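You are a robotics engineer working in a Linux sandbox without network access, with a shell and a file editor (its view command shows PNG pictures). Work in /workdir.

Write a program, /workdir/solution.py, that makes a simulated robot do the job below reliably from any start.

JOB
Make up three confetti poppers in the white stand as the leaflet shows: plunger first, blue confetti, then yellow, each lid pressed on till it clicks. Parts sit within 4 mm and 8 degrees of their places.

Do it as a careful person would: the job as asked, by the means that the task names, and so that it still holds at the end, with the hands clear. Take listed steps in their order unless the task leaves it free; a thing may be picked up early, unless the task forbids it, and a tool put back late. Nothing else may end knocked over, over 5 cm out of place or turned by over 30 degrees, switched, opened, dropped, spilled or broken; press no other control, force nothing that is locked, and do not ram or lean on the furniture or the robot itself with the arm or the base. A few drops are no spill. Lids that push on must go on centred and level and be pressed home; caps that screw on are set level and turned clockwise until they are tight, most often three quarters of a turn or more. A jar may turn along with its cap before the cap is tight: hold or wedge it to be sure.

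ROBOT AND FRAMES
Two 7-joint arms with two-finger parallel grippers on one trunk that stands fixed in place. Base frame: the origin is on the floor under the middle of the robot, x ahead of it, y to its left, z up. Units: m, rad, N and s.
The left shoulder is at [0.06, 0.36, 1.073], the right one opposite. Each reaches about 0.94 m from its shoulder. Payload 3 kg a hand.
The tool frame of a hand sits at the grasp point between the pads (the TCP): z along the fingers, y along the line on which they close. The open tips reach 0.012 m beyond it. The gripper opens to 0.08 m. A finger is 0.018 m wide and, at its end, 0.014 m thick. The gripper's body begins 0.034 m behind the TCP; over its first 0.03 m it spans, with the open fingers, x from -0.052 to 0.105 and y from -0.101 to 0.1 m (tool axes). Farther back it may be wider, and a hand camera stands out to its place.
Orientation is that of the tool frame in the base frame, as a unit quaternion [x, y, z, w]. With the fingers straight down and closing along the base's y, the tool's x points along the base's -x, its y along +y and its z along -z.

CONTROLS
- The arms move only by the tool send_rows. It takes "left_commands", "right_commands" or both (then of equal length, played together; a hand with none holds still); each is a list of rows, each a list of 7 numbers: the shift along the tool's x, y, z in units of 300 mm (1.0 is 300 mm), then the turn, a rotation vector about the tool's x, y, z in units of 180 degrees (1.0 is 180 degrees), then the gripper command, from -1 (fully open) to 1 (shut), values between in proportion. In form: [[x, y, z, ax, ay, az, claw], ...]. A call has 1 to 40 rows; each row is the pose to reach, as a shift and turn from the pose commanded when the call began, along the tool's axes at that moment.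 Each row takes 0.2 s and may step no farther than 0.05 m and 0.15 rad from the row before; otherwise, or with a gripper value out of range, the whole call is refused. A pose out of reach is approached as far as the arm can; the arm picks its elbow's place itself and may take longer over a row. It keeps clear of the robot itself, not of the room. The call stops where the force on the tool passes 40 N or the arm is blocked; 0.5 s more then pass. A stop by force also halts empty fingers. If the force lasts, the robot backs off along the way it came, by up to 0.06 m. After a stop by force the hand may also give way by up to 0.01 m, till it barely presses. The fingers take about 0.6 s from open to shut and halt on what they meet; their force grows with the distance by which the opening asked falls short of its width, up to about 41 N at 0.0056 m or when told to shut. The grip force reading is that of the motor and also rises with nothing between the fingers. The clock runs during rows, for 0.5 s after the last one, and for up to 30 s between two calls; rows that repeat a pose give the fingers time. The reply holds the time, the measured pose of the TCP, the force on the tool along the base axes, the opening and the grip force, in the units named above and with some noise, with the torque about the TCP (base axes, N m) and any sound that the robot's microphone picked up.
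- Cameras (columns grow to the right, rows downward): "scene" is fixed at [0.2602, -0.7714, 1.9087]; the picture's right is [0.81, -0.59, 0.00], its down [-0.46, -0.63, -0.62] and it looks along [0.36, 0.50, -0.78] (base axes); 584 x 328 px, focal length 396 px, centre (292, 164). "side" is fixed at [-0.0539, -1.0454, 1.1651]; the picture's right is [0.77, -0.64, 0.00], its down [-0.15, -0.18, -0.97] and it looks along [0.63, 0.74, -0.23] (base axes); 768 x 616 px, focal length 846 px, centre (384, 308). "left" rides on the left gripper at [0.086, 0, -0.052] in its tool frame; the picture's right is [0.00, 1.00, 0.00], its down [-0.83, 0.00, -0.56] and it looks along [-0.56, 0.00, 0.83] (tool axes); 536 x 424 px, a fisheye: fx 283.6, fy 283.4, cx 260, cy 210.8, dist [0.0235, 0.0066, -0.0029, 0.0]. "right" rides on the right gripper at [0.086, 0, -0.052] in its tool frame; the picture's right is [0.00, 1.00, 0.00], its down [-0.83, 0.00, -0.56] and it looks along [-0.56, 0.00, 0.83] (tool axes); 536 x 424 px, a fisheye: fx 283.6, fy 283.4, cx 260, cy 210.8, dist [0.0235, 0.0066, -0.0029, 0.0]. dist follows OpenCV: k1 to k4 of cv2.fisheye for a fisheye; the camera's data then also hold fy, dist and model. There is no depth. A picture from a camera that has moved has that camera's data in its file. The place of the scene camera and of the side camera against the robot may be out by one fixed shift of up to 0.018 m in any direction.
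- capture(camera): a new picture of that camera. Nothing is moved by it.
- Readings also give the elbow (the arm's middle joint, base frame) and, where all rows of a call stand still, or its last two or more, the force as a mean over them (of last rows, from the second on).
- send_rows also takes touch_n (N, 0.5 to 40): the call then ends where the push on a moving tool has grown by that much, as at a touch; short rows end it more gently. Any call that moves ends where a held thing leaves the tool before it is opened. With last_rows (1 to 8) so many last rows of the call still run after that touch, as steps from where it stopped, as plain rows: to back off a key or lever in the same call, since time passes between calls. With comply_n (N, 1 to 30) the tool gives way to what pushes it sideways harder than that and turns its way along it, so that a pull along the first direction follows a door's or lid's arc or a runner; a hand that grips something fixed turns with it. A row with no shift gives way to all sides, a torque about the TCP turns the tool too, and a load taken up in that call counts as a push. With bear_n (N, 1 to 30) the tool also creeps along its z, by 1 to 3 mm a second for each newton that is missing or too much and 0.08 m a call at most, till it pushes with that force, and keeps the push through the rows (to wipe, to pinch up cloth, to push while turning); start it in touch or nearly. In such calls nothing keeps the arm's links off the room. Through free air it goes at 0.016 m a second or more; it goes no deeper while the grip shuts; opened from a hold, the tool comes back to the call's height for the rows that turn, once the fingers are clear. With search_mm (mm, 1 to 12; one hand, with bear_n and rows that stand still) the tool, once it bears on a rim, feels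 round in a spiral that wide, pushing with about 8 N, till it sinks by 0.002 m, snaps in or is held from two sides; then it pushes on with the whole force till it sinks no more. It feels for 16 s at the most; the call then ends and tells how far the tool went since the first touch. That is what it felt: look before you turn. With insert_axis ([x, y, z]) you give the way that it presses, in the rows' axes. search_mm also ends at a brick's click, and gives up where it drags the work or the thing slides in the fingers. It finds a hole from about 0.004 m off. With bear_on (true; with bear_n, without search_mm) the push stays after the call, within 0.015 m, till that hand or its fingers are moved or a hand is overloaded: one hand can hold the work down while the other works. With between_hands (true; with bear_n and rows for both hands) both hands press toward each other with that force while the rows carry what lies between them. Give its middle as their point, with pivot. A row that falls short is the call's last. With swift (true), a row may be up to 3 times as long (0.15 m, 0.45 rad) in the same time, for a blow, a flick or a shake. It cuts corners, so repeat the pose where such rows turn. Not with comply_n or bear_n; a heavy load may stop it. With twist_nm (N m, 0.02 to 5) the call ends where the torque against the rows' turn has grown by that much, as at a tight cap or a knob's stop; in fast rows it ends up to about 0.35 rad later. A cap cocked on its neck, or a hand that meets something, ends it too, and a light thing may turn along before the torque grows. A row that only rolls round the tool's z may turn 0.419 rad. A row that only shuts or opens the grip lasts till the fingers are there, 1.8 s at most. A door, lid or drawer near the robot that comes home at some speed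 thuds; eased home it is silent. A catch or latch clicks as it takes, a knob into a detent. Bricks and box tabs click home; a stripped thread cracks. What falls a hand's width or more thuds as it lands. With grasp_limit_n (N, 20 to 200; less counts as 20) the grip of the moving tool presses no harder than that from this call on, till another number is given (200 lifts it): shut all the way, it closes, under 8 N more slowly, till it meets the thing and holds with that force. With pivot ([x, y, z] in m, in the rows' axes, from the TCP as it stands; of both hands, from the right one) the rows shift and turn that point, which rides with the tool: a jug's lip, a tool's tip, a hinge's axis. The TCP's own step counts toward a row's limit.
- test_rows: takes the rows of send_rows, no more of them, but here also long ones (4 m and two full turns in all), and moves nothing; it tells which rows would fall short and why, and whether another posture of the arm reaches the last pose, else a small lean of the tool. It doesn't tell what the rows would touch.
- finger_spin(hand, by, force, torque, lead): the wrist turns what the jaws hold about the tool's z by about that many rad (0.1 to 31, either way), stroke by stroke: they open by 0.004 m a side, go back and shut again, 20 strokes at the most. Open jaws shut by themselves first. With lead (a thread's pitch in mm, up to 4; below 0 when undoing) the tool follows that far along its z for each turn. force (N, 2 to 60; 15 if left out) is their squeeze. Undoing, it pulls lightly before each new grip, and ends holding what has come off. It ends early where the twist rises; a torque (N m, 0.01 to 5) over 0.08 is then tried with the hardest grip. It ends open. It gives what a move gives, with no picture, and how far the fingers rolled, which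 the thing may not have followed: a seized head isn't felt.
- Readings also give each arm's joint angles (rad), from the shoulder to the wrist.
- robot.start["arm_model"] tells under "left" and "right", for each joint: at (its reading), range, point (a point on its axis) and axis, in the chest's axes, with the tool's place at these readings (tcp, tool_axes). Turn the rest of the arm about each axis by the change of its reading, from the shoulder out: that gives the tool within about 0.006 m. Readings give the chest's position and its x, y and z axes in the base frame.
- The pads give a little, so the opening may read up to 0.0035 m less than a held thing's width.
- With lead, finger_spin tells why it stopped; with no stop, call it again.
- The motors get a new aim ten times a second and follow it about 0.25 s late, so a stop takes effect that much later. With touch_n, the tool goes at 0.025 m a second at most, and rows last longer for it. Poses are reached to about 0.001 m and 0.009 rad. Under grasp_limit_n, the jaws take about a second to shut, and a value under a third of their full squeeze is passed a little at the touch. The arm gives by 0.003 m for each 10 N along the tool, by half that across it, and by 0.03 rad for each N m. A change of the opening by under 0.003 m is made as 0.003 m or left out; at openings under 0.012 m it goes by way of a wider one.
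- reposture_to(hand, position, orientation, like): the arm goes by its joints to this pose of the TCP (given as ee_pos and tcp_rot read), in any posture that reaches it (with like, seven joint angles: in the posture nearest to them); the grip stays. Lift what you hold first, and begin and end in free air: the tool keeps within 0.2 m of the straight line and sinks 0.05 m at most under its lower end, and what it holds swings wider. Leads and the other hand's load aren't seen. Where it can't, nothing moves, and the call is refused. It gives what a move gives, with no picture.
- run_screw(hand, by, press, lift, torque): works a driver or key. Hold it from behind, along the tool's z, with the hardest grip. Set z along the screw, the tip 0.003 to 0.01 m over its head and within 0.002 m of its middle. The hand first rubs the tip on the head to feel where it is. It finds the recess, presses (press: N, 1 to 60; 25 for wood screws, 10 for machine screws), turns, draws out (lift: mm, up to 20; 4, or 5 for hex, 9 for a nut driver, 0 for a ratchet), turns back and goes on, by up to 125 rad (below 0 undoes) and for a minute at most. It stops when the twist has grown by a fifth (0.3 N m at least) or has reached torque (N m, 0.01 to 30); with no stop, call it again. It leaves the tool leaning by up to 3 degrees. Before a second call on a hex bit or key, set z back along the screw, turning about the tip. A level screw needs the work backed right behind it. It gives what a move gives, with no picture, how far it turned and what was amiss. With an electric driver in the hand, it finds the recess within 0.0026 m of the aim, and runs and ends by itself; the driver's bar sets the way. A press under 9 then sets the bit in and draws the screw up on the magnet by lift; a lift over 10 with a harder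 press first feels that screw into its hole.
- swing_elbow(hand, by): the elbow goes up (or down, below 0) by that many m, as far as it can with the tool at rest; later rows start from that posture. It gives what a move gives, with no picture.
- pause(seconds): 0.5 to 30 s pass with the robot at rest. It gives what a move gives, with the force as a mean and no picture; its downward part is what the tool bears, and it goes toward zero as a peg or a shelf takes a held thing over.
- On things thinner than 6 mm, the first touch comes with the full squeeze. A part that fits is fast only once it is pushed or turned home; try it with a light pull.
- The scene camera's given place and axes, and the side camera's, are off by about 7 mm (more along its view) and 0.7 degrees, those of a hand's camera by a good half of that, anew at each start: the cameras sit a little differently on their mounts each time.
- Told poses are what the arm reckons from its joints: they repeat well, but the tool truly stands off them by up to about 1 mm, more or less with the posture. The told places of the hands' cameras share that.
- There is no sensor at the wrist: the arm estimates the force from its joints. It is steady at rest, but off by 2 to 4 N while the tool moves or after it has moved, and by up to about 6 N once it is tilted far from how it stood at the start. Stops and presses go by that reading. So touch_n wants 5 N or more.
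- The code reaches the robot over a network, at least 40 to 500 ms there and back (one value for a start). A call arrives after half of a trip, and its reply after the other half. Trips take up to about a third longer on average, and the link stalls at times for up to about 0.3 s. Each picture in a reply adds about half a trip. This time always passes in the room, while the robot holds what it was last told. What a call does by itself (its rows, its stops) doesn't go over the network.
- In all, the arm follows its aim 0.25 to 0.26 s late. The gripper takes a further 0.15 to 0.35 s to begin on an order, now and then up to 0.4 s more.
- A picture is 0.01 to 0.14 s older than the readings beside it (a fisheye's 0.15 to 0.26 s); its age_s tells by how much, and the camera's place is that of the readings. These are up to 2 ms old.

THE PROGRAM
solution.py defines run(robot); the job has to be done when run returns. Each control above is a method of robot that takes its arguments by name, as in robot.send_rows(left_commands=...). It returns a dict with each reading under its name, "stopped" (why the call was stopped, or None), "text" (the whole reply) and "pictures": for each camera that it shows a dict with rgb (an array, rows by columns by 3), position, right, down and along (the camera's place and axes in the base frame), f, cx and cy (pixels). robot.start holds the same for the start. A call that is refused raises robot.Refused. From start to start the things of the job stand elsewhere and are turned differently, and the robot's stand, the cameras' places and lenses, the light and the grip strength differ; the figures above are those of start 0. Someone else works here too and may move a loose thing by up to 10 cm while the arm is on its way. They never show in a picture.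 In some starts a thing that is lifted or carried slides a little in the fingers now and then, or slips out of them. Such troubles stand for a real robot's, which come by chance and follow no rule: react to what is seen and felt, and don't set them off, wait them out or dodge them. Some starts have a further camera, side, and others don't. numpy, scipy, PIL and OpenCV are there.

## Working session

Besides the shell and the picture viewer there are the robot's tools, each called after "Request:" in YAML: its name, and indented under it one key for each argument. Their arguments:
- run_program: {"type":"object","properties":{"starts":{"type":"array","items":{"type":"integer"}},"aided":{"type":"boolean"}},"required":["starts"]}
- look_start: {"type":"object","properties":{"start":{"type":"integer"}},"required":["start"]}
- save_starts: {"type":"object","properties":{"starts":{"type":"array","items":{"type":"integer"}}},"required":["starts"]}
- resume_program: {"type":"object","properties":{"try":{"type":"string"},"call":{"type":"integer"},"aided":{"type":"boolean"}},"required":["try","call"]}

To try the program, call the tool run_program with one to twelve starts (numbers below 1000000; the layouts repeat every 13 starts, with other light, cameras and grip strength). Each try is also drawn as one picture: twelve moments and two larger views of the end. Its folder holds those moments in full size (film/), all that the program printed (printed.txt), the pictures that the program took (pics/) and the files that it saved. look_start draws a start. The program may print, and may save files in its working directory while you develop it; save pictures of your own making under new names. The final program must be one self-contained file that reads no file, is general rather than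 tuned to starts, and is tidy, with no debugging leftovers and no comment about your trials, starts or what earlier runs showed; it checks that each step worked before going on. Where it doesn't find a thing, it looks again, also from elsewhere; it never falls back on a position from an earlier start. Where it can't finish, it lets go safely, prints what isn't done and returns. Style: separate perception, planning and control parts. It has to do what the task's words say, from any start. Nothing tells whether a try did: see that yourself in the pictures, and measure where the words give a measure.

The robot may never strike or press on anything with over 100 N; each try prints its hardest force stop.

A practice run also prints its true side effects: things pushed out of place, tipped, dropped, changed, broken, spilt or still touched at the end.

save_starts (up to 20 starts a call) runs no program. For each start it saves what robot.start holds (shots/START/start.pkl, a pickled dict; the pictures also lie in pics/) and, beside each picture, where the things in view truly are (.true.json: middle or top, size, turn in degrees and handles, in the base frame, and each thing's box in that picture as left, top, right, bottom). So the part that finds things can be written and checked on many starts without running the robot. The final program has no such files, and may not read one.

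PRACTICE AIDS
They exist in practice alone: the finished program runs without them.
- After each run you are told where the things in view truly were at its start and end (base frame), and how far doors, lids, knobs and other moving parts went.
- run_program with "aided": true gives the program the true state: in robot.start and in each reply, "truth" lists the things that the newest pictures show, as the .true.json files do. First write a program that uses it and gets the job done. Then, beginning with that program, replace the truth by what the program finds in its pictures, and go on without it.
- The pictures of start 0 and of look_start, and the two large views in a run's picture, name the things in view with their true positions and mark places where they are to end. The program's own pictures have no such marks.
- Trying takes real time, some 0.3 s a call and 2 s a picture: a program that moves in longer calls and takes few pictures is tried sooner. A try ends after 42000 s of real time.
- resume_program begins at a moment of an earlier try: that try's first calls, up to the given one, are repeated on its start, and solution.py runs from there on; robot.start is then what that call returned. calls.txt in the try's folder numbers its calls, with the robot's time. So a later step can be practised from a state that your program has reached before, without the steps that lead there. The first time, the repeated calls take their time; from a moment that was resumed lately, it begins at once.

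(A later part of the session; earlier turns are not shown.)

View /workdir/v/L0.png

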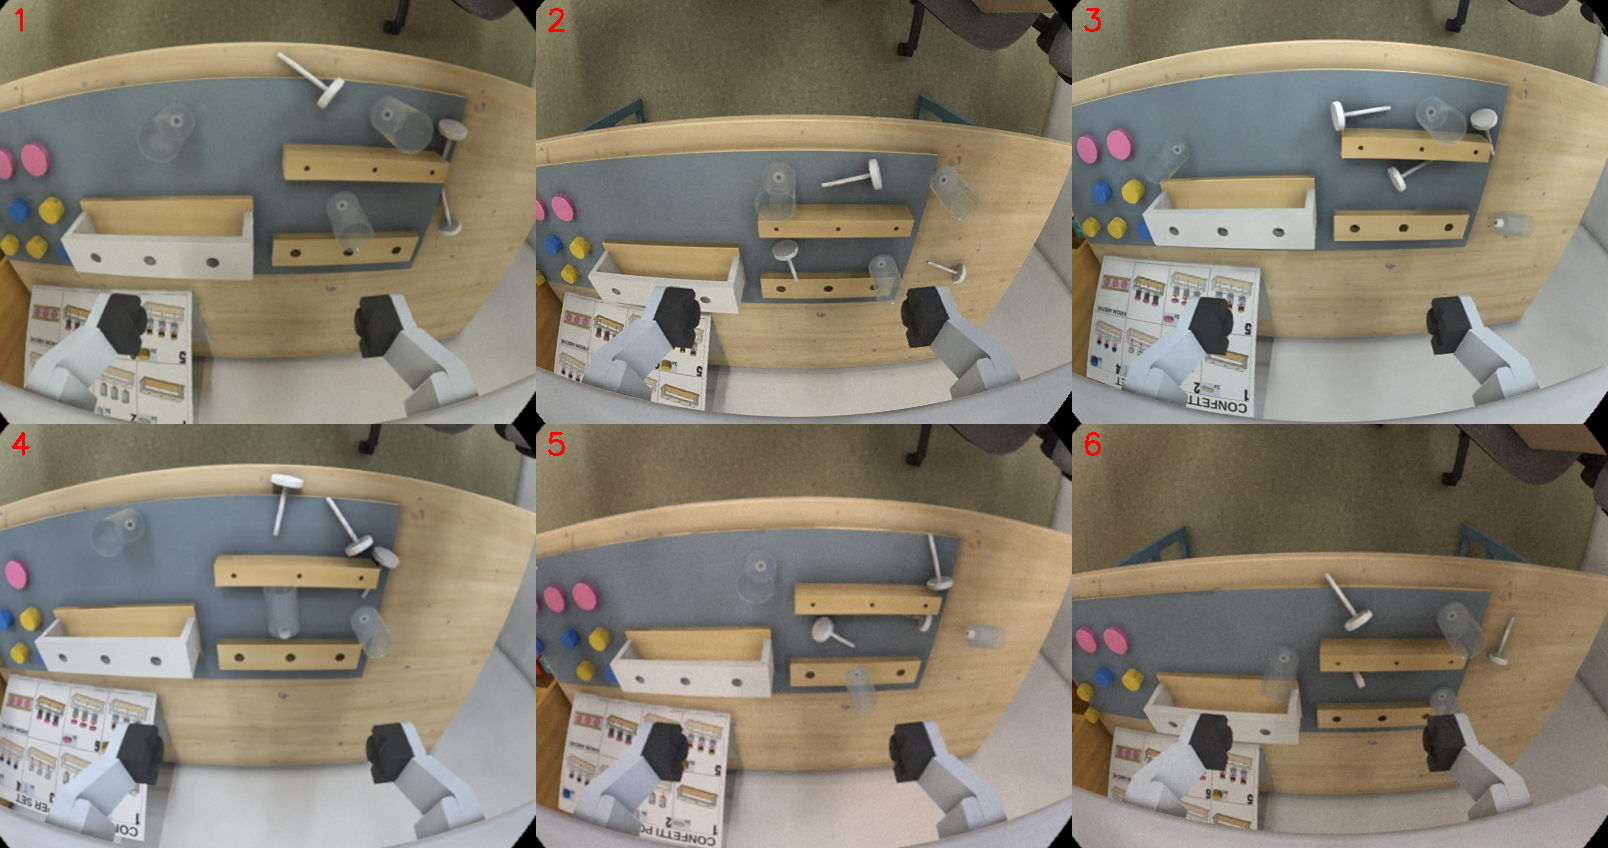

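View /workdir/v/L1.png

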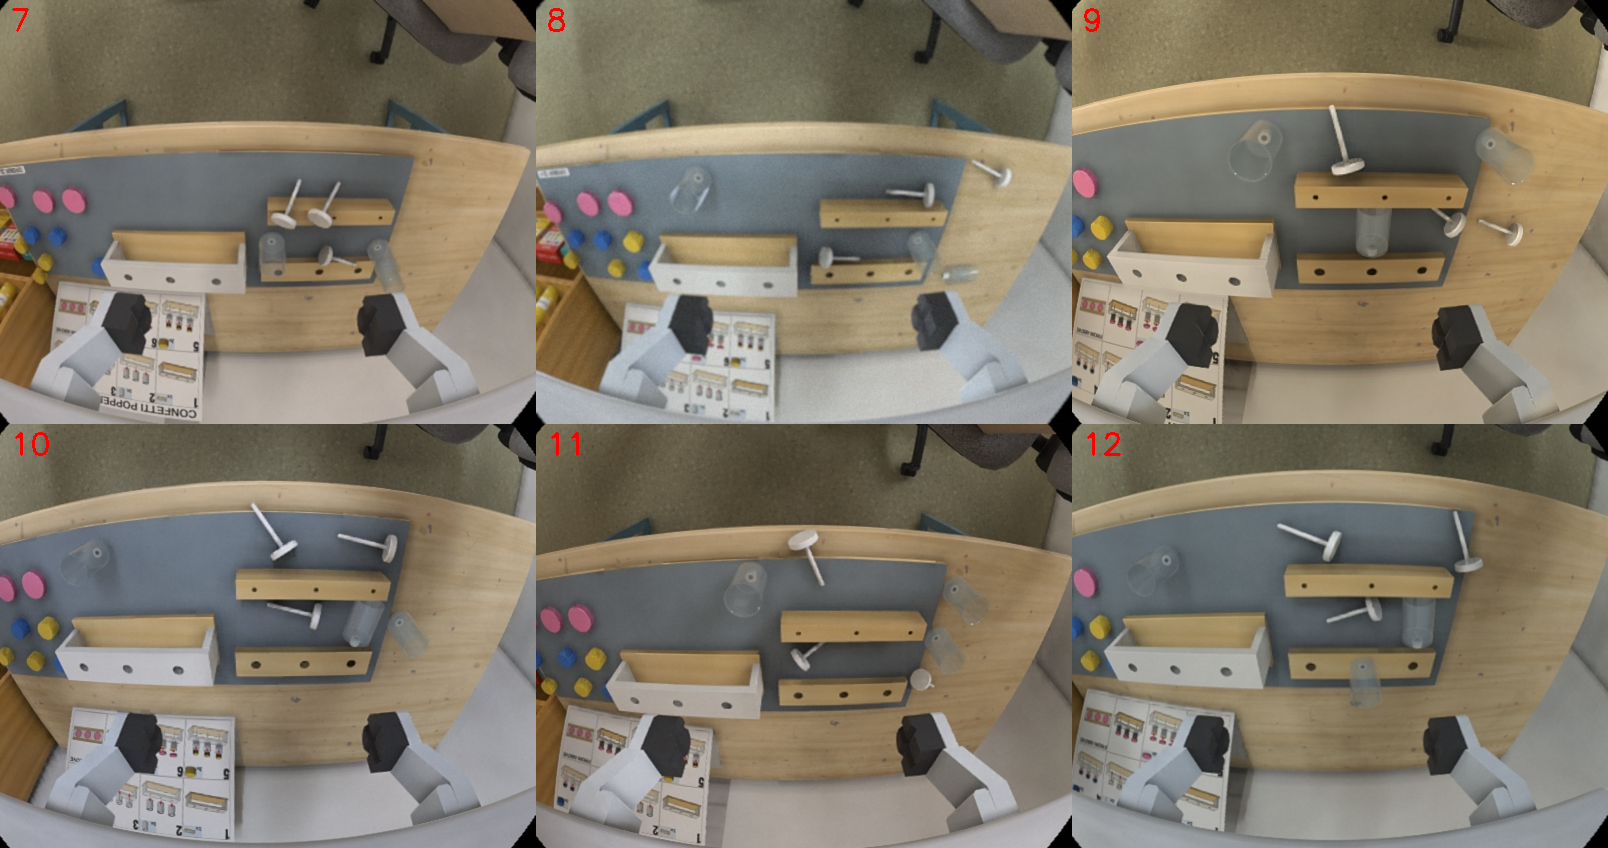

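View /workdir/v/R0.png

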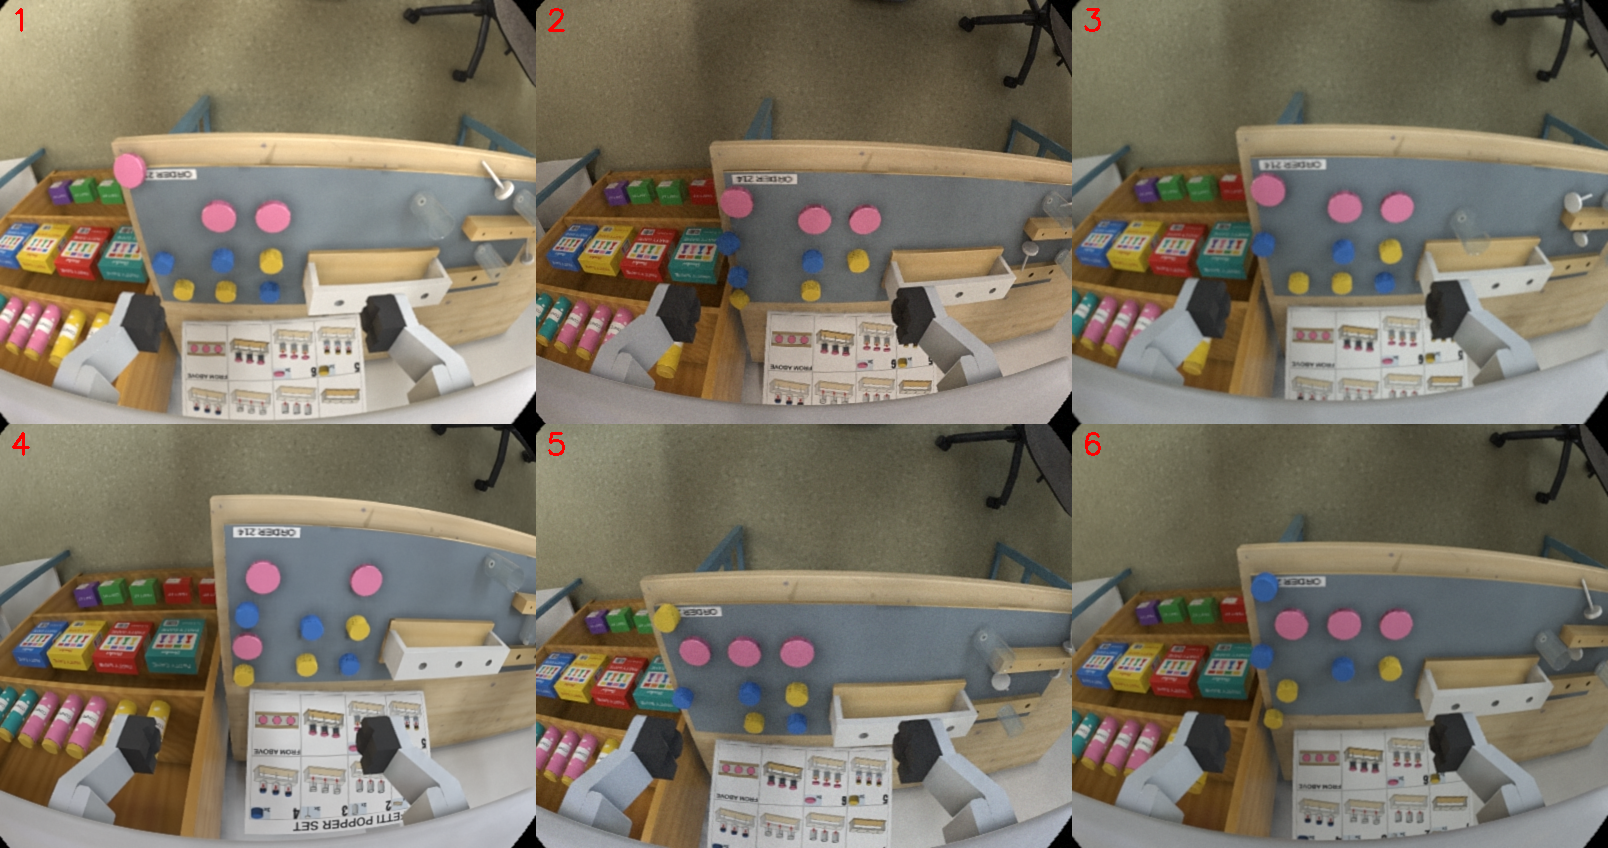

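```bash
cd /workdir; python3 -c "
import pickle,numpy as np
np.set_printoptions(precision=3,suppress=True)
for s in range(13):
    d=pickle.load(open(f'shots/{s}/start.pkl','rb'))
    p=d['pictures']
    print(s,d['left_ee_pos'],d['right_ee_pos'],d['left_tcp_rot'],d['chest position'],p['scene']['position'],p['scene']['f'],p['left']['f'],p['left']['cx'],p['left']['cy'],p['left']['rgb'].shape, p['left']['position']-d['left_ee_pos'],p['left']['along'])
"
```

```text
0 [0.627, 0.2279, 1.0231] [0.487, -0.2332, 1.0718] [0.0, 1.0, 0.0, 0.0] [-0.0001, -0.0, 1.073] [ 0.26  -0.771  1.909] 396.5 283.6 260.0 210.8 (424, 536, 3) [-0.086  0.     0.052] [ 0.561  0.    -0.828]
1 [0.6326, 0.1608, 1.0377] [0.5062, -0.2015, 1.0638] [0.0, 1.0, 0.0, 0.0] [-0.0001, -0.0001, 1.073] [0.948 0.994 1.772] 424.1 283.6 260.0 210.8 (424, 536, 3) [-0.087  0.     0.052] [ 0.562 -0.001 -0.827]
2 [0.5351, 0.249, 1.0436] [0.4879, -0.2947, 1.0766] [-0.001, 1.0, 0.0, 0.0] [0.0, 0.0002, 1.073] [0.507 0.738 1.617] 327.7 283.6 260.0 210.8 (424, 536, 3) [-0.086  0.     0.052] [ 0.562  0.001 -0.827]
3 [0.6413, 0.1795, 1.0905] [0.5107, -0.29, 1.0743] [-0.001, 1.0, 0.0, 0.0] [0.0001, 0.0, 1.0728] [ 0.458 -0.516  1.706] 293.7 283.6 260.0 210.8 (424, 536, 3) [-0.087 -0.     0.052] [ 0.564  0.001 -0.826]
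4 [0.6377, 0.2558, 1.0818] [0.589, -0.3558, 1.117] [0.0, 1.0, 0.0, 0.0] [-0.0001, 0.0002, 1.073] [ 0.22  -0.986  1.625] 450.6 283.6 260.0 210.8 (424, 536, 3) [-0.087  0.     0.052] [ 0.563  0.001 -0.826]
5 [0.5884, 0.1927, 1.089] [0.4793, -0.184, 1.0682] [0.001, 1.0, 0.0, -0.001] [0.0001, -0.0001, 1.073] [0.467 0.894 1.394] 348.7 283.6 260.0 210.8 (424, 536, 3) [-0.087  0.     0.052] [ 0.562 -0.    -0.827]
6 [0.5216, 0.2602, 1.0408] [0.5201, -0.2385, 1.0894] [-0.001, 1.0, 0.0, 0.0] [-0.0001, 0.0001, 1.0729] [0.204 0.723 2.02 ] 412.3 283.6 260.0 210.8 (424, 536, 3) [-0.086 -0.     0.052] [ 0.561  0.    -0.828]
7 [0.5047, 0.2268, 1.1152] [0.533, -0.2366, 1.0854] [0.001, 1.0, 0.0, 0.001] [0.0001, 0.0001, 1.073] [ 0.816 -0.589  1.613] 287.4 283.6 260.0 210.8 (424, 536, 3) [-0.087  0.     0.052] [ 0.565 -0.003 -0.825]
8 [0.5094, 0.263, 1.1037] [0.4854, -0.1806, 1.109] [0.0, 1.0, 0.0, 0.0] [-0.0001, 0.0001, 1.0731] [ 0.589 -0.673  1.401] 325.5 283.6 260.0 210.8 (424, 536, 3) [-0.086 -0.     0.052] [ 0.561 -0.    -0.828]
9 [0.595, 0.3374, 1.0409] [0.5699, -0.2482, 1.08] [0.0, 1.0, 0.0, 0.0] [-0.0, 0.0001, 1.0729] [0.737 0.933 1.516] 302.0 283.6 260.0 210.8 (424, 536, 3) [-0.086 -0.     0.052] [ 0.562  0.002 -0.827]
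10 [0.6095, 0.2292, 1.087] [0.5121, -0.2081, 1.0482] [0.0, 1.0, 0.0, 0.0] [-0.0001, 0.0, 1.0728] [ 0.507 -0.594  1.67 ] 297.4 283.6 260.0 210.8 (424, 536, 3) [-0.087  0.     0.052] [ 0.563 -0.    -0.827]
11 [0.5442, 0.2139, 1.0769] [0.4973, -0.2194, 1.1065] [0.0, 1.0, 0.0, 0.0] [0.0001, 0.0001, 1.073] [-0.025 -0.837  1.662] 450.6 283.6 260.0 210.8 (424, 536, 3) [-0.086  0.001  0.052] [ 0.562 -0.    -0.827]
12 [0.6314, 0.2021, 1.0625] [0.6135, -0.3067, 1.1138] [0.001, 1.0, 0.0, 0.0] [0.0, -0.0001, 1.0729] [0.949 0.574 1.582] 320.4 283.6 260.0 210.8 (424, 536, 3) [-0.087 -0.     0.052] [ 0.562  0.001 -0.827]
```

```bash
cd /workdir; cat > cam.py <<'E'
import numpy as np, cv2, json, pickle
class Cam:
    def __init__(s,p):
        s.p=np.array(p['position'],float); R=np.array([p['right'],p['down'],p['along']],float).T
        u,_,vt=np.linalg.svd(R); s.R=u@vt
        s.fx=p['f']; s.fy=p.get('fy',p['f']); s.cx=p['cx']; s.cy=p['cy']; s.k=np.array(p['dist']) if p.get('model')=='fisheye' else None
        s.rgb=p.get('rgb')
    def proj(s,X):
        c=(np.asarray(X,float)-s.p)@s.R
        if s.k is None: return np.stack([s.fx*c[...,0]/c[...,2]+s.cx,s.fy*c[...,1]/c[...,2]+s.cy],-1)
        r=np.hypot(c[...,0],c[...,1])+1e-12; t=np.arctan2(r,c[...,2]); t2=t*t
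        d=t*(1+t2*(s.k[0]+t2*(s.k[1]+t2*(s.k[2]+t2*s.k[3]))))/r
        return np.stack([s.fx*c[...,0]*d+s.cx,s.fy*c[...,1]*d+s.cy],-1)
    def ray(s,uv):
        uv=np.asarray(uv,float); x=(uv[...,0]-s.cx)/s.fx; y=(uv[...,1]-s.cy)/s.fy
        if s.k is None: d=np.stack([x,y,np.ones_like(x)],-1)
        else:
            td=np.hypot(x,y)+1e-12; t=td.copy()
            for _ in range(8):
                t2=t*t; t=td/(1+t2*(s.k[0]+t2*(s.k[1]+t2*(s.k[2]+t2*s.k[3]))))
            d=np.stack([x/td*np.sin(t),y/td*np.sin(t),np.cos(t)],-1)
        d=d@s.R.T
        return d/np.linalg.norm(d,axis=-1,keepdims=True)
    def onz(s,uv,z):
        d=s.ray(uv); return s.p+d*((z-s.p[2])/d[...,2])[...,None]
def load(png):
    p=json.load(open(png[:-4]+'.json')); p['rgb']=cv2.imread(png)[:,:,::-1].copy(); return Cam(p)
def tri(cams,uvs):
    A=np.zeros((3,3));b=np.zeros(3)
    for c,uv in zip(cams,uvs):
        d=c.ray(uv);M=np.eye(3)-np.outer(d,d);A+=M;b+=M@c.p
    return np.linalg.solve(A,b)
E
python3 -c "
from cam import *
np.set_printoptions(precision=4,suppress=True)
L=load('shots/0/pics/000_left.png');R=load('shots/0/pics/000_right.png');S=load('shots/0/pics/000_side.png')
for uv in [(98,510),(203,521),(331,531),(432,574),(408,488)]:
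    for z in (0.81,0.82,0.83): print(L.onz((uv[0]/2.5,uv[1]/2.5+60),z),end=' ')
    print()
print(tri([L,S],[(432/2.5,574/2.5+60),(350,296)]))
for uv in [(533,304),(720,304),(898,307)]: print(L.onz((uv[0]/2.5,uv[1]/2.5+60),0.789))
for uv in [(562,511),(702,511),(838,509)]: print(L.onz((uv[0]/2.5,uv[1]/2.5+60),0.762))
"
```

```text
[ 0.8289 -0.1444  0.81  ] [ 0.818  -0.1304  0.82  ] [ 0.8072 -0.1163  0.83  ] 
[ 0.829  -0.0508  0.81  ] [ 0.8181 -0.0403  0.82  ] [ 0.8073 -0.0298  0.83  ] 
[0.829  0.0419 0.81  ] [0.8181 0.049  0.82  ] [0.8073 0.056  0.83  ] 
[0.8623 0.098  0.81  ] [0.8502 0.1029 0.82  ] [0.8381 0.1078 0.83  ] 
[0.7918 0.0993 0.81  ] [0.7823 0.1042 0.82  ] [0.7729 0.109  0.83  ] 
[0.8362 0.1086 0.8343]
[0.6941 0.174  0.789 ]
[0.6943 0.26   0.789 ]
[0.6945 0.3458 0.789 ]
[0.8539 0.1731 0.762 ]
[0.8536 0.2602 0.762 ]
[0.8542 0.3472 0.762 ]
```

```bash
cd /workdir; mkdir -p ex; cat > ex/lib.py <<'E'
import numpy as np, time, pickle
from scipy.spatial.transform import Rotation as Rot
np.set_printoptions(precision=4,suppress=True,linewidth=200)
def orient(az,tilt,flip=True):
    """fingers lean toward azimuth az by tilt; flip: camera on the far (upper) side"""
    az=np.radians(az);t=np.radians(tilt)
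    r=np.array([np.cos(az),np.sin(az),0]);up=np.array([0,0,1.])
    z=np.sin(t)*r-np.cos(t)*up; x=np.cos(t)*r+np.sin(t)*up
    if not flip: x=-x
    return np.array([x,np.cross(z,x),z]).T
class Arm:
    def __init__(s,robot,name):
        s.r=robot;s.n=name;s.take(robot.start);s.claw=-1
    def take(s,d):
        s.d=d;n=s.n
        if n+'_ee_pos' in d:
            s.p=np.array(d[n+'_ee_pos']);s.R=Rot.from_quat(d[n+'_tcp_rot']).as_matrix()
            s.f=np.array(d[n+'_contact_force']);s.w=d[n+'_opening'];s.q=np.array(d[n+'_joint angles'])
        return d
    def rows(s,p,R,step=0.04,rstep=0.13,hold=0):
        dp=s.R.T@(np.array(p)-s.p);rv=Rot.from_matrix(s.R.T@R).as_rotvec()
        n=int(max(1,np.ceil(np.linalg.norm(dp)/step),np.ceil(np.linalg.norm(rv)/rstep)))
        rows=[[*map(float,dp*k/n/0.3),*map(float,rv*k/n/np.pi),s.claw] for k in range(1,n+1)]
        return rows+[rows[-1]]*hold
    def send(s,rows,**kw):
        return s.take(s.r.send_rows(**{s.n+'_commands':rows},**kw))
    def move(s,p,R=None,step=0.04,rstep=0.13,hold=0,**kw):
        R=s.R if R is None else R
        while True:
            rows=s.rows(p,R,step,rstep,hold)
            d=s.send(rows[:40],**kw)
            if len(rows)<=40 or d['stopped']: return d
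    def grip(s,w,n=4,**kw):
        s.claw=float(np.clip(1-2*w/0.08,-1,1))
        return s.send([[0,0,0,0,0,0,s.claw]]*n,**kw)
    def repost(s,p,R,**kw):
        return s.take(s.r.reposture_to(hand=s.n,position=[*map(float,p)],orientation=[*map(float,Rot.from_matrix(R).as_quat())],**kw))
    def campose(s,target,dist,R):
        al=R@np.array([-0.56,0,0.83]);return np.array(target)-al*dist-R@np.array([0.086,0,-0.052])
E
cat > ex/e1.py <<'E'
def run(robot):
    L=Arm(robot,'left');Rr=Arm(robot,'right')
    log=[]
    def shot(a,cam=None):
        t=time.time();d=robot.capture(camera=cam or a.n);a.take(d);log.append(d);print('capture',time.time()-t,d['clock'],list(d['pictures']),a.p,a.q)
    t=time.time();d=L.move([0.55,0.25,1.02]);print(time.time()-t,d['text'],list(d['pictures']),list(d))
    print(robot.test_rows(left_commands=L.rows([0.95,0.0,1.0],L.R))['text'])
    t=time.time();d=L.repost([0.6,0.25,1.0],orient(0,34));print(time.time()-t,d['text'],list(d['pictures']))
    shot(L)
    for tgt,dist,az,tl in [((0.76,0.26,0.75),0.30,0,34),((0.76,0.42,0.75),0.24,0,34),((0.765,0.411,0.82),0.14,0,34),((0.765,0.411,0.78),0.15,0,70),((0.69,0.42,0.76),0.17,0,34),((0.83,0.46,0.76),0.2,0,50),((0.86,0.16,0.78),0.19,-10,50),((0.81,-0.03,0.82),0.2,-25,45),((0.81,0.055,0.82),0.13,-20,34)]:
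        R=orient(az,tl);p=L.campose(tgt,dist,R);p[2]=max(p[2],0.86)
        d=L.move(p,R,hold=2);print(p,L.p,d['stopped']);shot(L)
    L.move([0.7,0.1,1.0]);L.move([0.62,0.12,1.0],orient(-90,45),hold=2)
    Rr.repost([0.6,-0.25,1.0],orient(0,34));shot(Rr)
    Rr.move([0.6,-0.15,1.0],orient(90,100),hold=2);print(Rr.d['text']);shot(Rr);shot(L);shot(L,'side')
    L.move([0.6,0.25,1.0],orient(0,34))
    Rr.move([0.6,-0.25,1.0],orient(0,34))
    for tgt,dist,az,tl in [((0.75,-0.3,0.75),0.28,0,34),((0.675,-0.23,0.76),0.15,0,34),((0.8,-0.25,0.76),0.17,0,50),((1.0,-0.25,0.85),0.3,0,80),((0.8,-0.45,0.76),0.2,0,34)]:
        R=orient(az,tl);p=Rr.campose(tgt,dist,R);p[2]=max(p[2],0.83)
        d=Rr.move(p,R,hold=2);print(p,Rr.p,d['stopped']);shot(Rr)
    pickle.dump(log,open('e1.pkl','wb'))
E
cat ex/lib.py ex/e1.py > solution.py
```

```text
(no output)
```

Request:
run_program:
  starts: [0]
  aided: true

```text
start 0: the program crashed; ended at 6 s after 4 calls; force stops 0; side effects: none; picture: runs/002_start0/film.png
truly, at the start (base frame, m): popper tube middle [0.832, 0.462, 0.763], turned -180.0 degrees; popper plunger middle [0.673, 0.422, 0.752], turned 111.0 degrees; blue confetti stack middle [0.85, -0.23, 0.762], turned -90.0 degrees; yellow confetti stack middle [0.85, -0.315, 0.762], turned -90.0 degrees; popper tube middle [0.765, 0.411, 0.781], turned 74.0 degrees; popper plunger middle [0.734, 0.323, 0.761], turned 162.0 degrees; blue confetti stack middle [0.725, -0.442, 0.762], turned -131.0 degrees; yellow confetti stack middle [0.765, -0.23, 0.762], turned -90.0 degrees; popper tube middle [0.905, 0.131, 0.79], turned -55.0 degrees; popper plunger middle [0.815, 0.175, 0.769], turned 83.0 degrees; blue confetti stack middle [0.81,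 -0.467, 0.76], turned 46.0 degrees; yellow confetti stack middle [0.885, -0.426, 0.762], turned 154.0 degrees; popper lid middle [0.675, -0.23, 0.755], turned -90.0 degrees; popper lid middle [0.675, -0.315, 0.755], turned -90.0 degrees; popper lid middle [0.593, -0.445, 0.753], turned -129.0 degrees; popper kit board middle [0.75, -0.03, 0.764], turned -90.0 degrees
truly, at the end (base frame, m): popper tube middle [0.832, 0.462, 0.763], turned -180.0 degrees; popper plunger middle [0.673, 0.422, 0.752], turned 111.0 degrees; blue confetti stack middle [0.85, -0.23, 0.762], turned -90.0 degrees; yellow confetti stack middle [0.85, -0.315, 0.762], turned -90.0 degrees; popper tube middle [0.765, 0.411, 0.781], turned 74.0 degrees; popper plunger middle [0.734, 0.323, 0.761], turned 162.0 degrees; blue confetti stack middle [0.725, -0.442, 0.762], turned -131.0 degrees; yellow confetti stack middle [0.765, -0.23, 0.762], turned -90.0 degrees; popper tube middle [0.905, 0.131, 0.79], turned -55.0 degrees; popper plunger middle [0.815, 0.175, 0.769], turned 83.0 degrees; blue confetti stack middle [0.81, -0.467, 0.76], turned 46.0 degrees; yellow confetti stack middle [0.885, -0.426, 0.762], turned 154.0 degrees; popper lid middle [0.675, -0.23, 0.755], turned -90.0 degrees; popper lid middle [0.675, -0.315, 0.755], turned -90.0 degrees; popper lid middle [0.593, -0.445, 0.753], turned -129.0 degrees; popper kit board middle [0.75, -0.03, 0.764], turned -90.0 degrees
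2.297, 0.009, 0.916, 0.213]
left_elbow: [0.117, 0.3449, 1.3939]
right_ee_pos: [0.4872, -0.2332, 1.0716]
right_tcp_rot: [0.0, 1.0, 0.0, -0.001]
right_contact_force: [-0.1, 0.3, -0.2]
right_moment: [-0.04, -0.03, 0.17]
right_opening: 0.0801
right_finger_force: 0.1
right_joint angles: [0.14, -0.309, 0.141, 2.398, 0.049, 1.049, 0.25]
right_elbow: [0.0401, -0.351, 1.3989]
left joints allow a turn about the tool's z of: [3.84, -1.745]
chest position: [0.0001, -0.0, 1.073]
chest axes: [[1.0, 0.0, -0.0002], [0.0, 1.0, 0.0], [0.0002, 0.0, 1.0]] [] ['stopped', 'text', 'clock', 'left_ee_pos', 'left_tcp_rot', 'left_contact_force', 'left_moment', 'left_opening', 'left_finger_force', 'left_joint angles', 'left_elbow', 'right_ee_pos', 'right_tcp_rot', 'right_contact_force', 'right_moment', 'right_opening', 'right_finger_force', 'right_joint angles', 'right_elbow', "left joints allow a turn about the tool's z of", 'chest position', 'chest axes', 'truth', 'pictures']
left hand would fall short: row 8, 9, 10, 11, 12 (row 8: the arm is stretched; short by 0.012 m and 0.0 rad; no clear posture reaches the last pose from here)
3.312868595123291 clock: 5.5
left_ee_pos: [0.5998, 0.2499, 1.0002]
left_tcp_rot: [0.957, -0.001, 0.291, 0.0]
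left_contact_force: [-4.0, 0.2, -0.9]
left_moment: [-0.02, -0.49, 0.12]
left_opening: 0.0801
left_finger_force: 0.1
left_joint angles: [0.124, -0.021, -0.003, 2.499, -0.719, 0.099, -2.325]
left_elbow: [0.1362, 0.3509, 1.3909]
right_ee_pos: [0.487, -0.2332, 1.0718]
right_tcp_rot: [0.0, 1.0, 0.0, 0.0]
right_contact_force: [-0.5, 0.2, 0.4]
right_moment: [-0.02, -0.16, 0.17]
right_opening: 0.0801
right_finger_force: 0.1
right_joint angles: [0.14, -0.309, 0.141, 2.4, 0.049, 1.049, 0.25]
right_elbow: [0.0401, -0.351, 1.3989]
chest position: [-0.0001, -0.0, 1.073]
chest axes: [[1.0, 0.0, 0.0], [0.0, 1.0, 0.0], [0.0, 0.0, 1.0]] []
Traceback (most recent call last):
  File "solution.py", line 48, in run
    shot(L)
    ~~~~^^^
  File "solution.py", line 44, in shot
    t=time.time();d=robot.capture(camera=cam or a.n);a.take(d);log.append(d);print('capture',time.time()-t,d['clock'],list(d['pictures']),a.p,a.q)
                                                                                                           ~^^^^^^^^^
KeyError: 'clock'
```

```bash
cd /workdir; sed -i "s/print('capture',time.time()-t,d\['clock'\],list(d\['pictures'\]),a.p,a.q)/print('capture',round(time.time()-t,1),a.q)/; s/print(time.time()-t,d\['text'\],list(d\['pictures'\]),list(d))/print(time.time()-t)/; s/print(time.time()-t,d\['text'\],list(d\['pictures'\]))/print(time.time()-t)/; s/print(Rr.d\['text'\]);//" ex/e1.py; sed -i "s/    shot(L)$/    shot(L);print(list(L.d),L.d['text'])/" ex/e1.py; cat ex/lib.py ex/e1.py > solution.py; ls runs/002_start0
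```

```text
calls.txt
film
film.png
pics
printed.txt
solution.py
```

Request:
run_program:
  starts: [0]
  aided: true

```text
start 0: the program ran to its end; ended at 57 s after 42 calls; force stops 0; side effects: none; picture: runs/003_start0/film.png
truly, at the start (base frame, m): popper tube middle [0.832, 0.462, 0.763], turned -180.0 degrees; popper plunger middle [0.673, 0.422, 0.752], turned 111.0 degrees; blue confetti stack middle [0.85, -0.23, 0.762], turned -90.0 degrees; yellow confetti stack middle [0.85, -0.315, 0.762], turned -90.0 degrees; popper tube middle [0.765, 0.411, 0.781], turned 74.0 degrees; popper plunger middle [0.734, 0.323, 0.761], turned 162.0 degrees; blue confetti stack middle [0.725, -0.442, 0.762], turned -131.0 degrees; yellow confetti stack middle [0.765, -0.23, 0.762], turned -90.0 degrees; popper tube middle [0.905, 0.131, 0.79], turned -55.0 degrees; popper plunger middle [0.815, 0.175, 0.769], turned 83.0 degrees; blue confetti stack middle [0.81, -0.467, 0.76], turned 46.0 degrees; yellow confetti stack middle [0.885, -0.426, 0.762], turned 154.0 degrees; popper lid middle [0.675, -0.23, 0.755], turned -90.0 degrees; popper lid middle [0.675, -0.315, 0.755], turned -90.0 degrees; popper lid middle [0.593, -0.445, 0.753], turned -129.0 degrees; popper kit board middle [0.75, -0.03, 0.764], turned -90.0 degrees
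truly, at the end (base frame, m): popper tube middle [0.832, 0.462, 0.763], turned -180.0 degrees; popper plunger middle [0.673, 0.422, 0.752], turned 111.0 degrees; blue confetti stack middle [0.85, -0.23, 0.762], turned -90.0 degrees; yellow confetti stack middle [0.85, -0.315, 0.762], turned -90.0 degrees; popper tube middle [0.765, 0.411, 0.781], turned 74.0 degrees; popper plunger middle [0.734, 0.323, 0.761], turned 162.0 degrees; blue confetti stack middle [0.725, -0.442, 0.762], turned -131.0 degrees; yellow confetti stack middle [0.765, -0.23, 0.762], turned -90.0 degrees; popper tube middle [0.905, 0.131, 0.79], turned -55.0 degrees; popper plunger middle [0.815, 0.175, 0.769], turned 83.0 degrees; blue confetti stack middle [0.81, -0.467, 0.76], turned 46.0 degrees; yellow confetti stack middle [0.885, -0.426, 0.762], turned 154.0 degrees; popper lid middle [0.675, -0.23, 0.755], turned -90.0 degrees; popper lid middle [0.675, -0.315, 0.755], turned -90.0 degrees; popper lid middle [0.593, -0.445, 0.753], turned -129.0 degrees; confetti tube middle [0.97, -0.624, 0.845], turned -95.0 degrees
1.020308256149292
left hand would fall short: row 8, 9, 10, 11, 12 (row 8: the arm is stretched; short by 0.012 m and 0.0 rad; no clear posture reaches the last pose from here)
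3.904827356338501
capture 1.2 [ 0.12  -0.019 -0.003  2.498 -0.747  0.098 -2.3  ]
['stopped', 'text', 'taken', 'truth', 'pictures'] taken
[0.7178 0.26   0.9592] [0.718  0.2603 0.9596] None
capture 1.1 [ 0.044  0.346  0.047  2.124 -0.639  0.101 -2.436]
[0.7178 0.42   0.8991] [0.7178 0.4202 0.8987] None
capture 0.8 [-0.394  0.492  0.209  2.129 -0.648 -0.061 -2.719]
[0.7228 0.411  0.869 ] [0.7229 0.4106 0.8695] None
capture 1.0 [-0.239  0.56   0.056  2.094 -0.667 -0.129 -2.656]
[0.6962 0.411  0.86  ] [0.7009 0.4122 0.8625] None
capture 1.3 [-1.517  1.724  1.302  2.14  -2.859  0.707 -1.923]
[0.6478 0.42   0.86  ] [0.648  0.4196 0.8601] None
capture 1.1 [-1.482  1.262  1.299  2.238 -2.028  0.768 -2.135]
[0.7594 0.46   0.86  ] [0.7594 0.4604 0.8591] None
capture 0.9 [-1.307  1.44   1.246  1.855 -2.314  0.571 -2.094]
[0.7932 0.1718 0.8636] [0.7931 0.1716 0.8652] None
capture 0.9 [-0.752  1.401  1.237  1.703 -2.335  0.712 -1.857]
[ 0.7536 -0.0037  0.919 ] [ 0.7527 -0.0033  0.9198] None
capture 1.0 [-0.487  1.391  1.335  1.618 -2.051  0.771 -2.152]
[0.7703 0.0694 0.86  ] [0.7711 0.069  0.8595] None
capture 1.1 [-0.548  1.429  1.288  1.587 -1.895  0.845 -2.255]
capture 1.0 [ 0.211 -0.017 -0.094  2.498 -0.737  0.098 -2.307]
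capture 1.2 [-1.021  1.569  1.353  1.777 -2.866 -0.572 -1.81 ]
capture 1.0 [-1.031  1.726  1.696  2.058 -1.292  1.066 -3.643]
capture 1.0 [-1.031  1.726  1.696  2.058 -1.292  1.066 -3.643]
[ 0.7078 -0.3     0.9391] [ 0.7078 -0.2992  0.9394] None
capture 0.9 [-1.     0.731  1.114  2.066 -1.574  0.51  -1.972]
[ 0.6328 -0.23    0.83  ] [ 0.6322 -0.2295  0.8302] None
capture 0.8 [-0.841  0.826  1.004  2.194 -2.009  0.588 -1.491]
[ 0.7377 -0.25    0.83  ] [ 0.7382 -0.2508  0.8303] None
capture 1.1 [-0.764  1.025  0.96   1.909 -2.423  0.62  -1.312]
[ 0.8202 -0.25    0.965 ] [ 0.8195 -0.2489  0.9652] None
capture 0.8 [ 0.127  0.585  0.037  1.747 -2.859  0.606 -0.23 ]
[ 0.7578 -0.45    0.869 ] [ 0.7587 -0.4505  0.8681] None
capture 1.0 [-0.024  0.859 -0.328  1.347 -2.325 -0.485 -0.813]
```

```bash
cd /workdir; ls runs/003_start0 runs/003_start0/pics | tr '\n' ' '; cat > mont.py <<'E'
import sys,cv2,numpy as np,os
def mont(out,files,cols=3,scale=1.0):
    ims=[]
    for f in files:
        i=cv2.imread(f); 
        i=cv2.resize(i,(int(536*scale),int(424*scale)),interpolation=cv2.INTER_CUBIC)
        cv2.putText(i,os.path.basename(f)[:-4],(40,20),0,0.6,(0,0,255),2); ims.append(i)
    while len(ims)%cols: ims.append(np.zeros_like(ims[0]))
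    cv2.imwrite(out,np.vstack([np.hstack(ims[k:k+cols]) for k in range(0,len(ims),cols)]))
if __name__=='__main__': mont(sys.argv[1],sys.argv[4:],int(sys.argv[2]),float(sys.argv[3]))
E
python3 mont.py v/a.png 3 1 $(ls runs/003_start0/pics/*.png | grep -v 000_ | sed -n 2,10p); python3 mont.py v/b.png 3 1 $(ls runs/003_start0/pics/*.png | grep -v 000_| sed -n 11,19p)
```

```text
runs/003_start0: calls.txt e1.pkl film film.png pics printed.txt solution.py  runs/003_start0/pics: 000_left.json 000_left.png 000_right.json 000_right.png 000_scene.json 000_scene.png 000_side.json 000_side.png 005_left.json 005_left.png 007_left.json 007_left.png 009_left.json 009_left.png 012_left.json 012_left.png 014_left.json 014_left.png 017_left.json 017_left.png 019_left.json 019_left.png 021_left.json 021_left.png 024_left.json 024_left.png 026_left.json 026_left.png 031_right.json 031_right.png 034_right.json 034_right.png 035_left.json 035_left.png 036_side.json 036_side.png 041_right.json 041_right.png 043_right.json 043_right.png 046_right.json 046_right.png 048_right.json 048_right.png 051_right.json 051_right.png 
```

View /workdir/v/a.png

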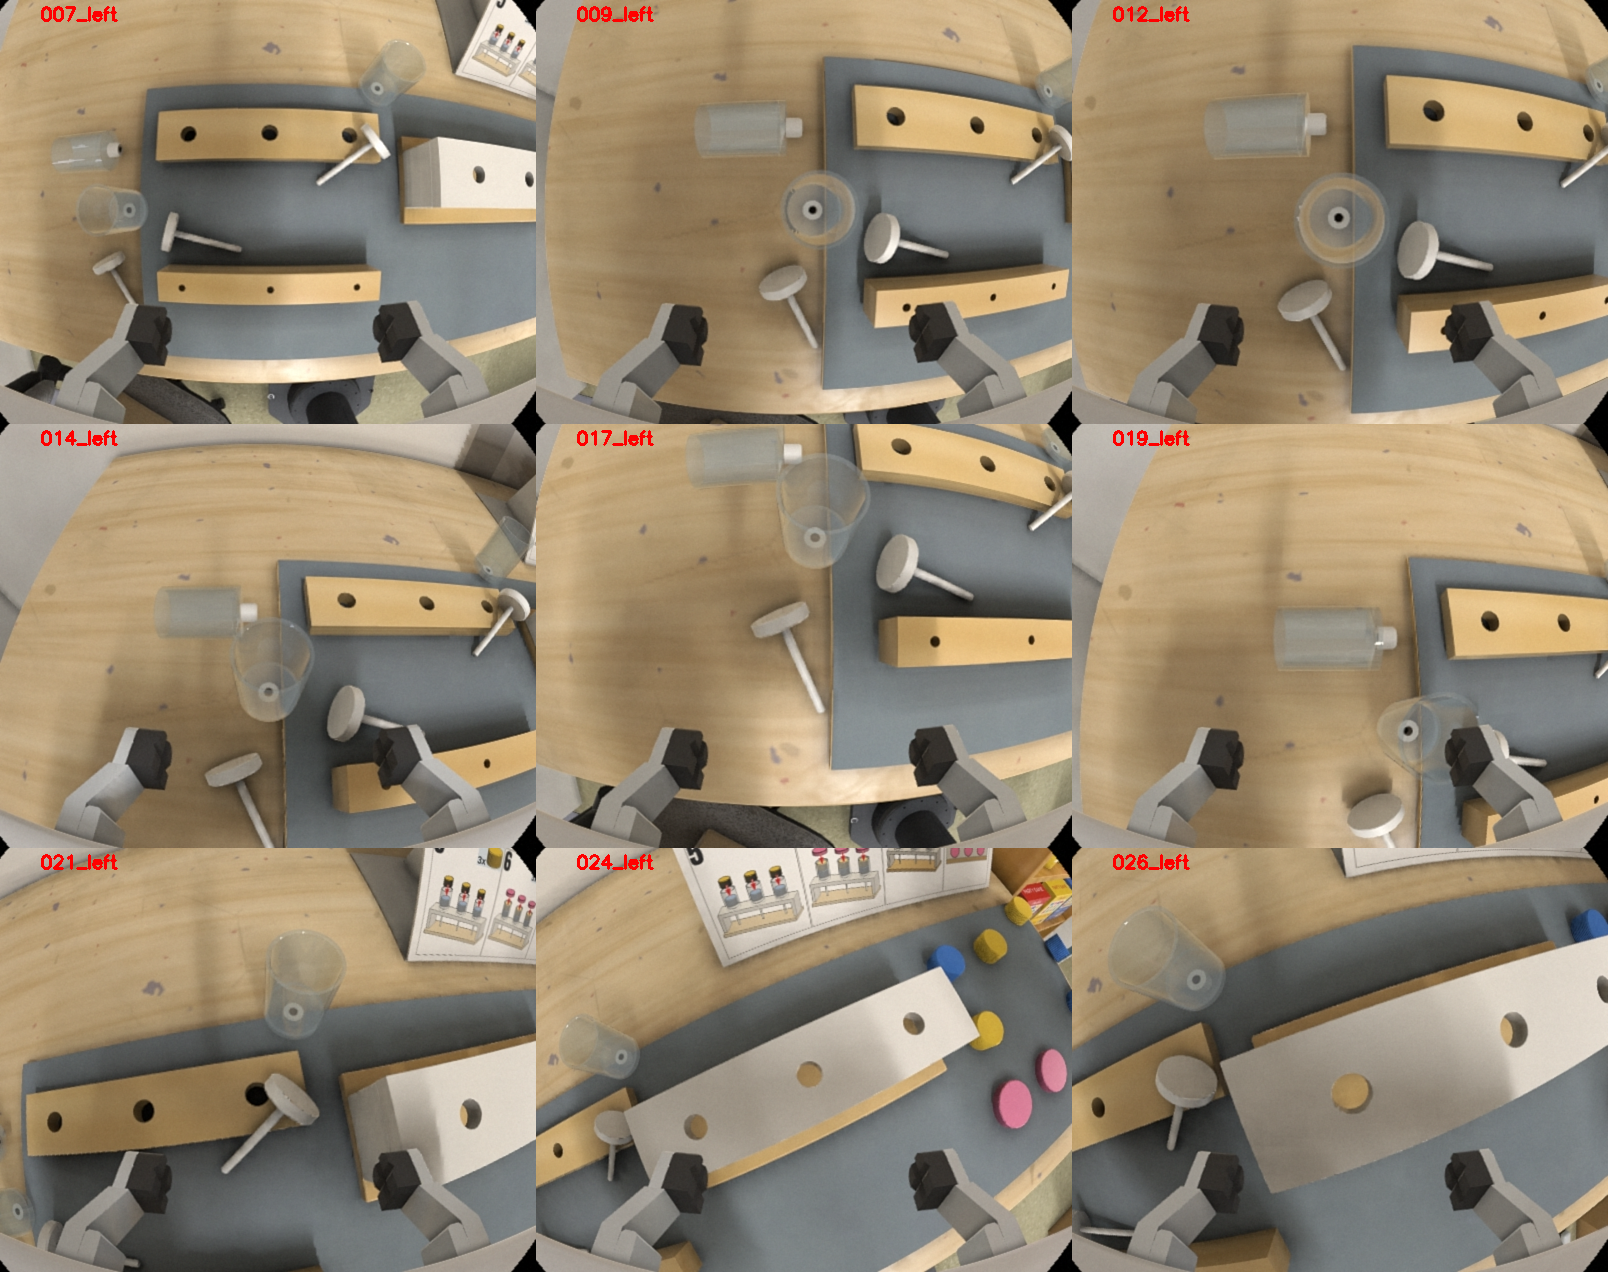

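View /workdir/v/b.png

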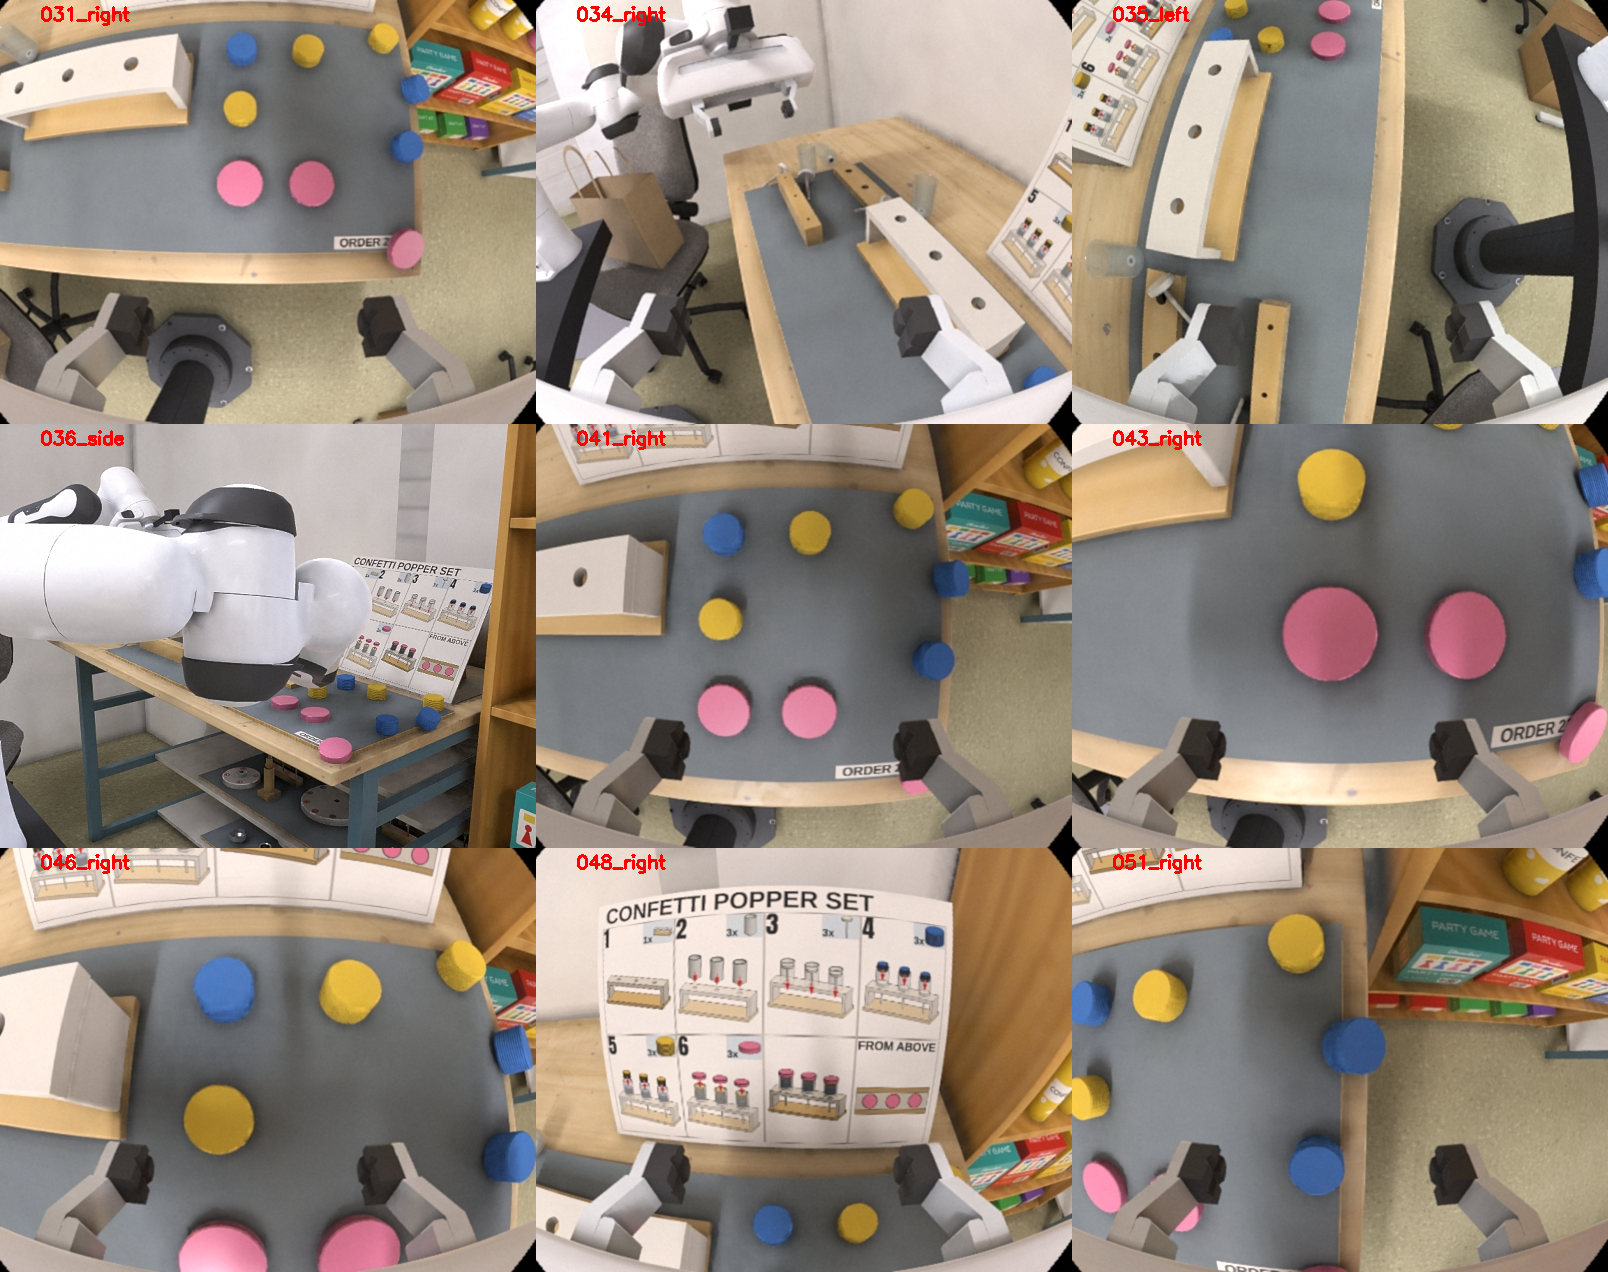

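```bash
cd /workdir; cat > vcam.py <<'E'
from cam import *
def virt(c,X,half,n=500,up=(1,0,0)):
    """pinhole view of camera c centred on X; half = half width in m at X"""
    X=np.array(X,float);z=X-c.p;d=np.linalg.norm(z);z/=d
    r=np.cross(z,up);r/=np.linalg.norm(r);dn=np.cross(z,r)
    g=np.linspace(-half,half,n);u,v=np.meshgrid(g,g)
    uv=c.proj(X+u[...,None]*r+v[...,None]*dn).astype(np.float32)
    return cv2.remap(c.rgb,uv[...,0],uv[...,1],cv2.INTER_CUBIC)[:,:,::-1].copy()
E
python3 -c "
from vcam import *
P='runs/003_start0/pics/'
ims=[virt(load(P+'012_left.png'),(0.832,0.462,0.763),0.06),virt(load(P+'012_left.png'),(0.765,0.411,0.79),0.04),virt(load(P+'017_left.png'),(0.765,0.411,0.78),0.06),
virt(load(P+'017_left.png'),(0.673,0.422,0.752),0.06),virt(load(P+'021_left.png'),(0.905,0.131,0.79),0.06),virt(load(P+'007_left.png'),(0.734,0.323,0.761),0.06)]
cv2.imwrite('v/a.png',np.vstack([np.hstack(ims[:3]),np.hstack(ims[3:])]))
"
```

```text
(no output)
```

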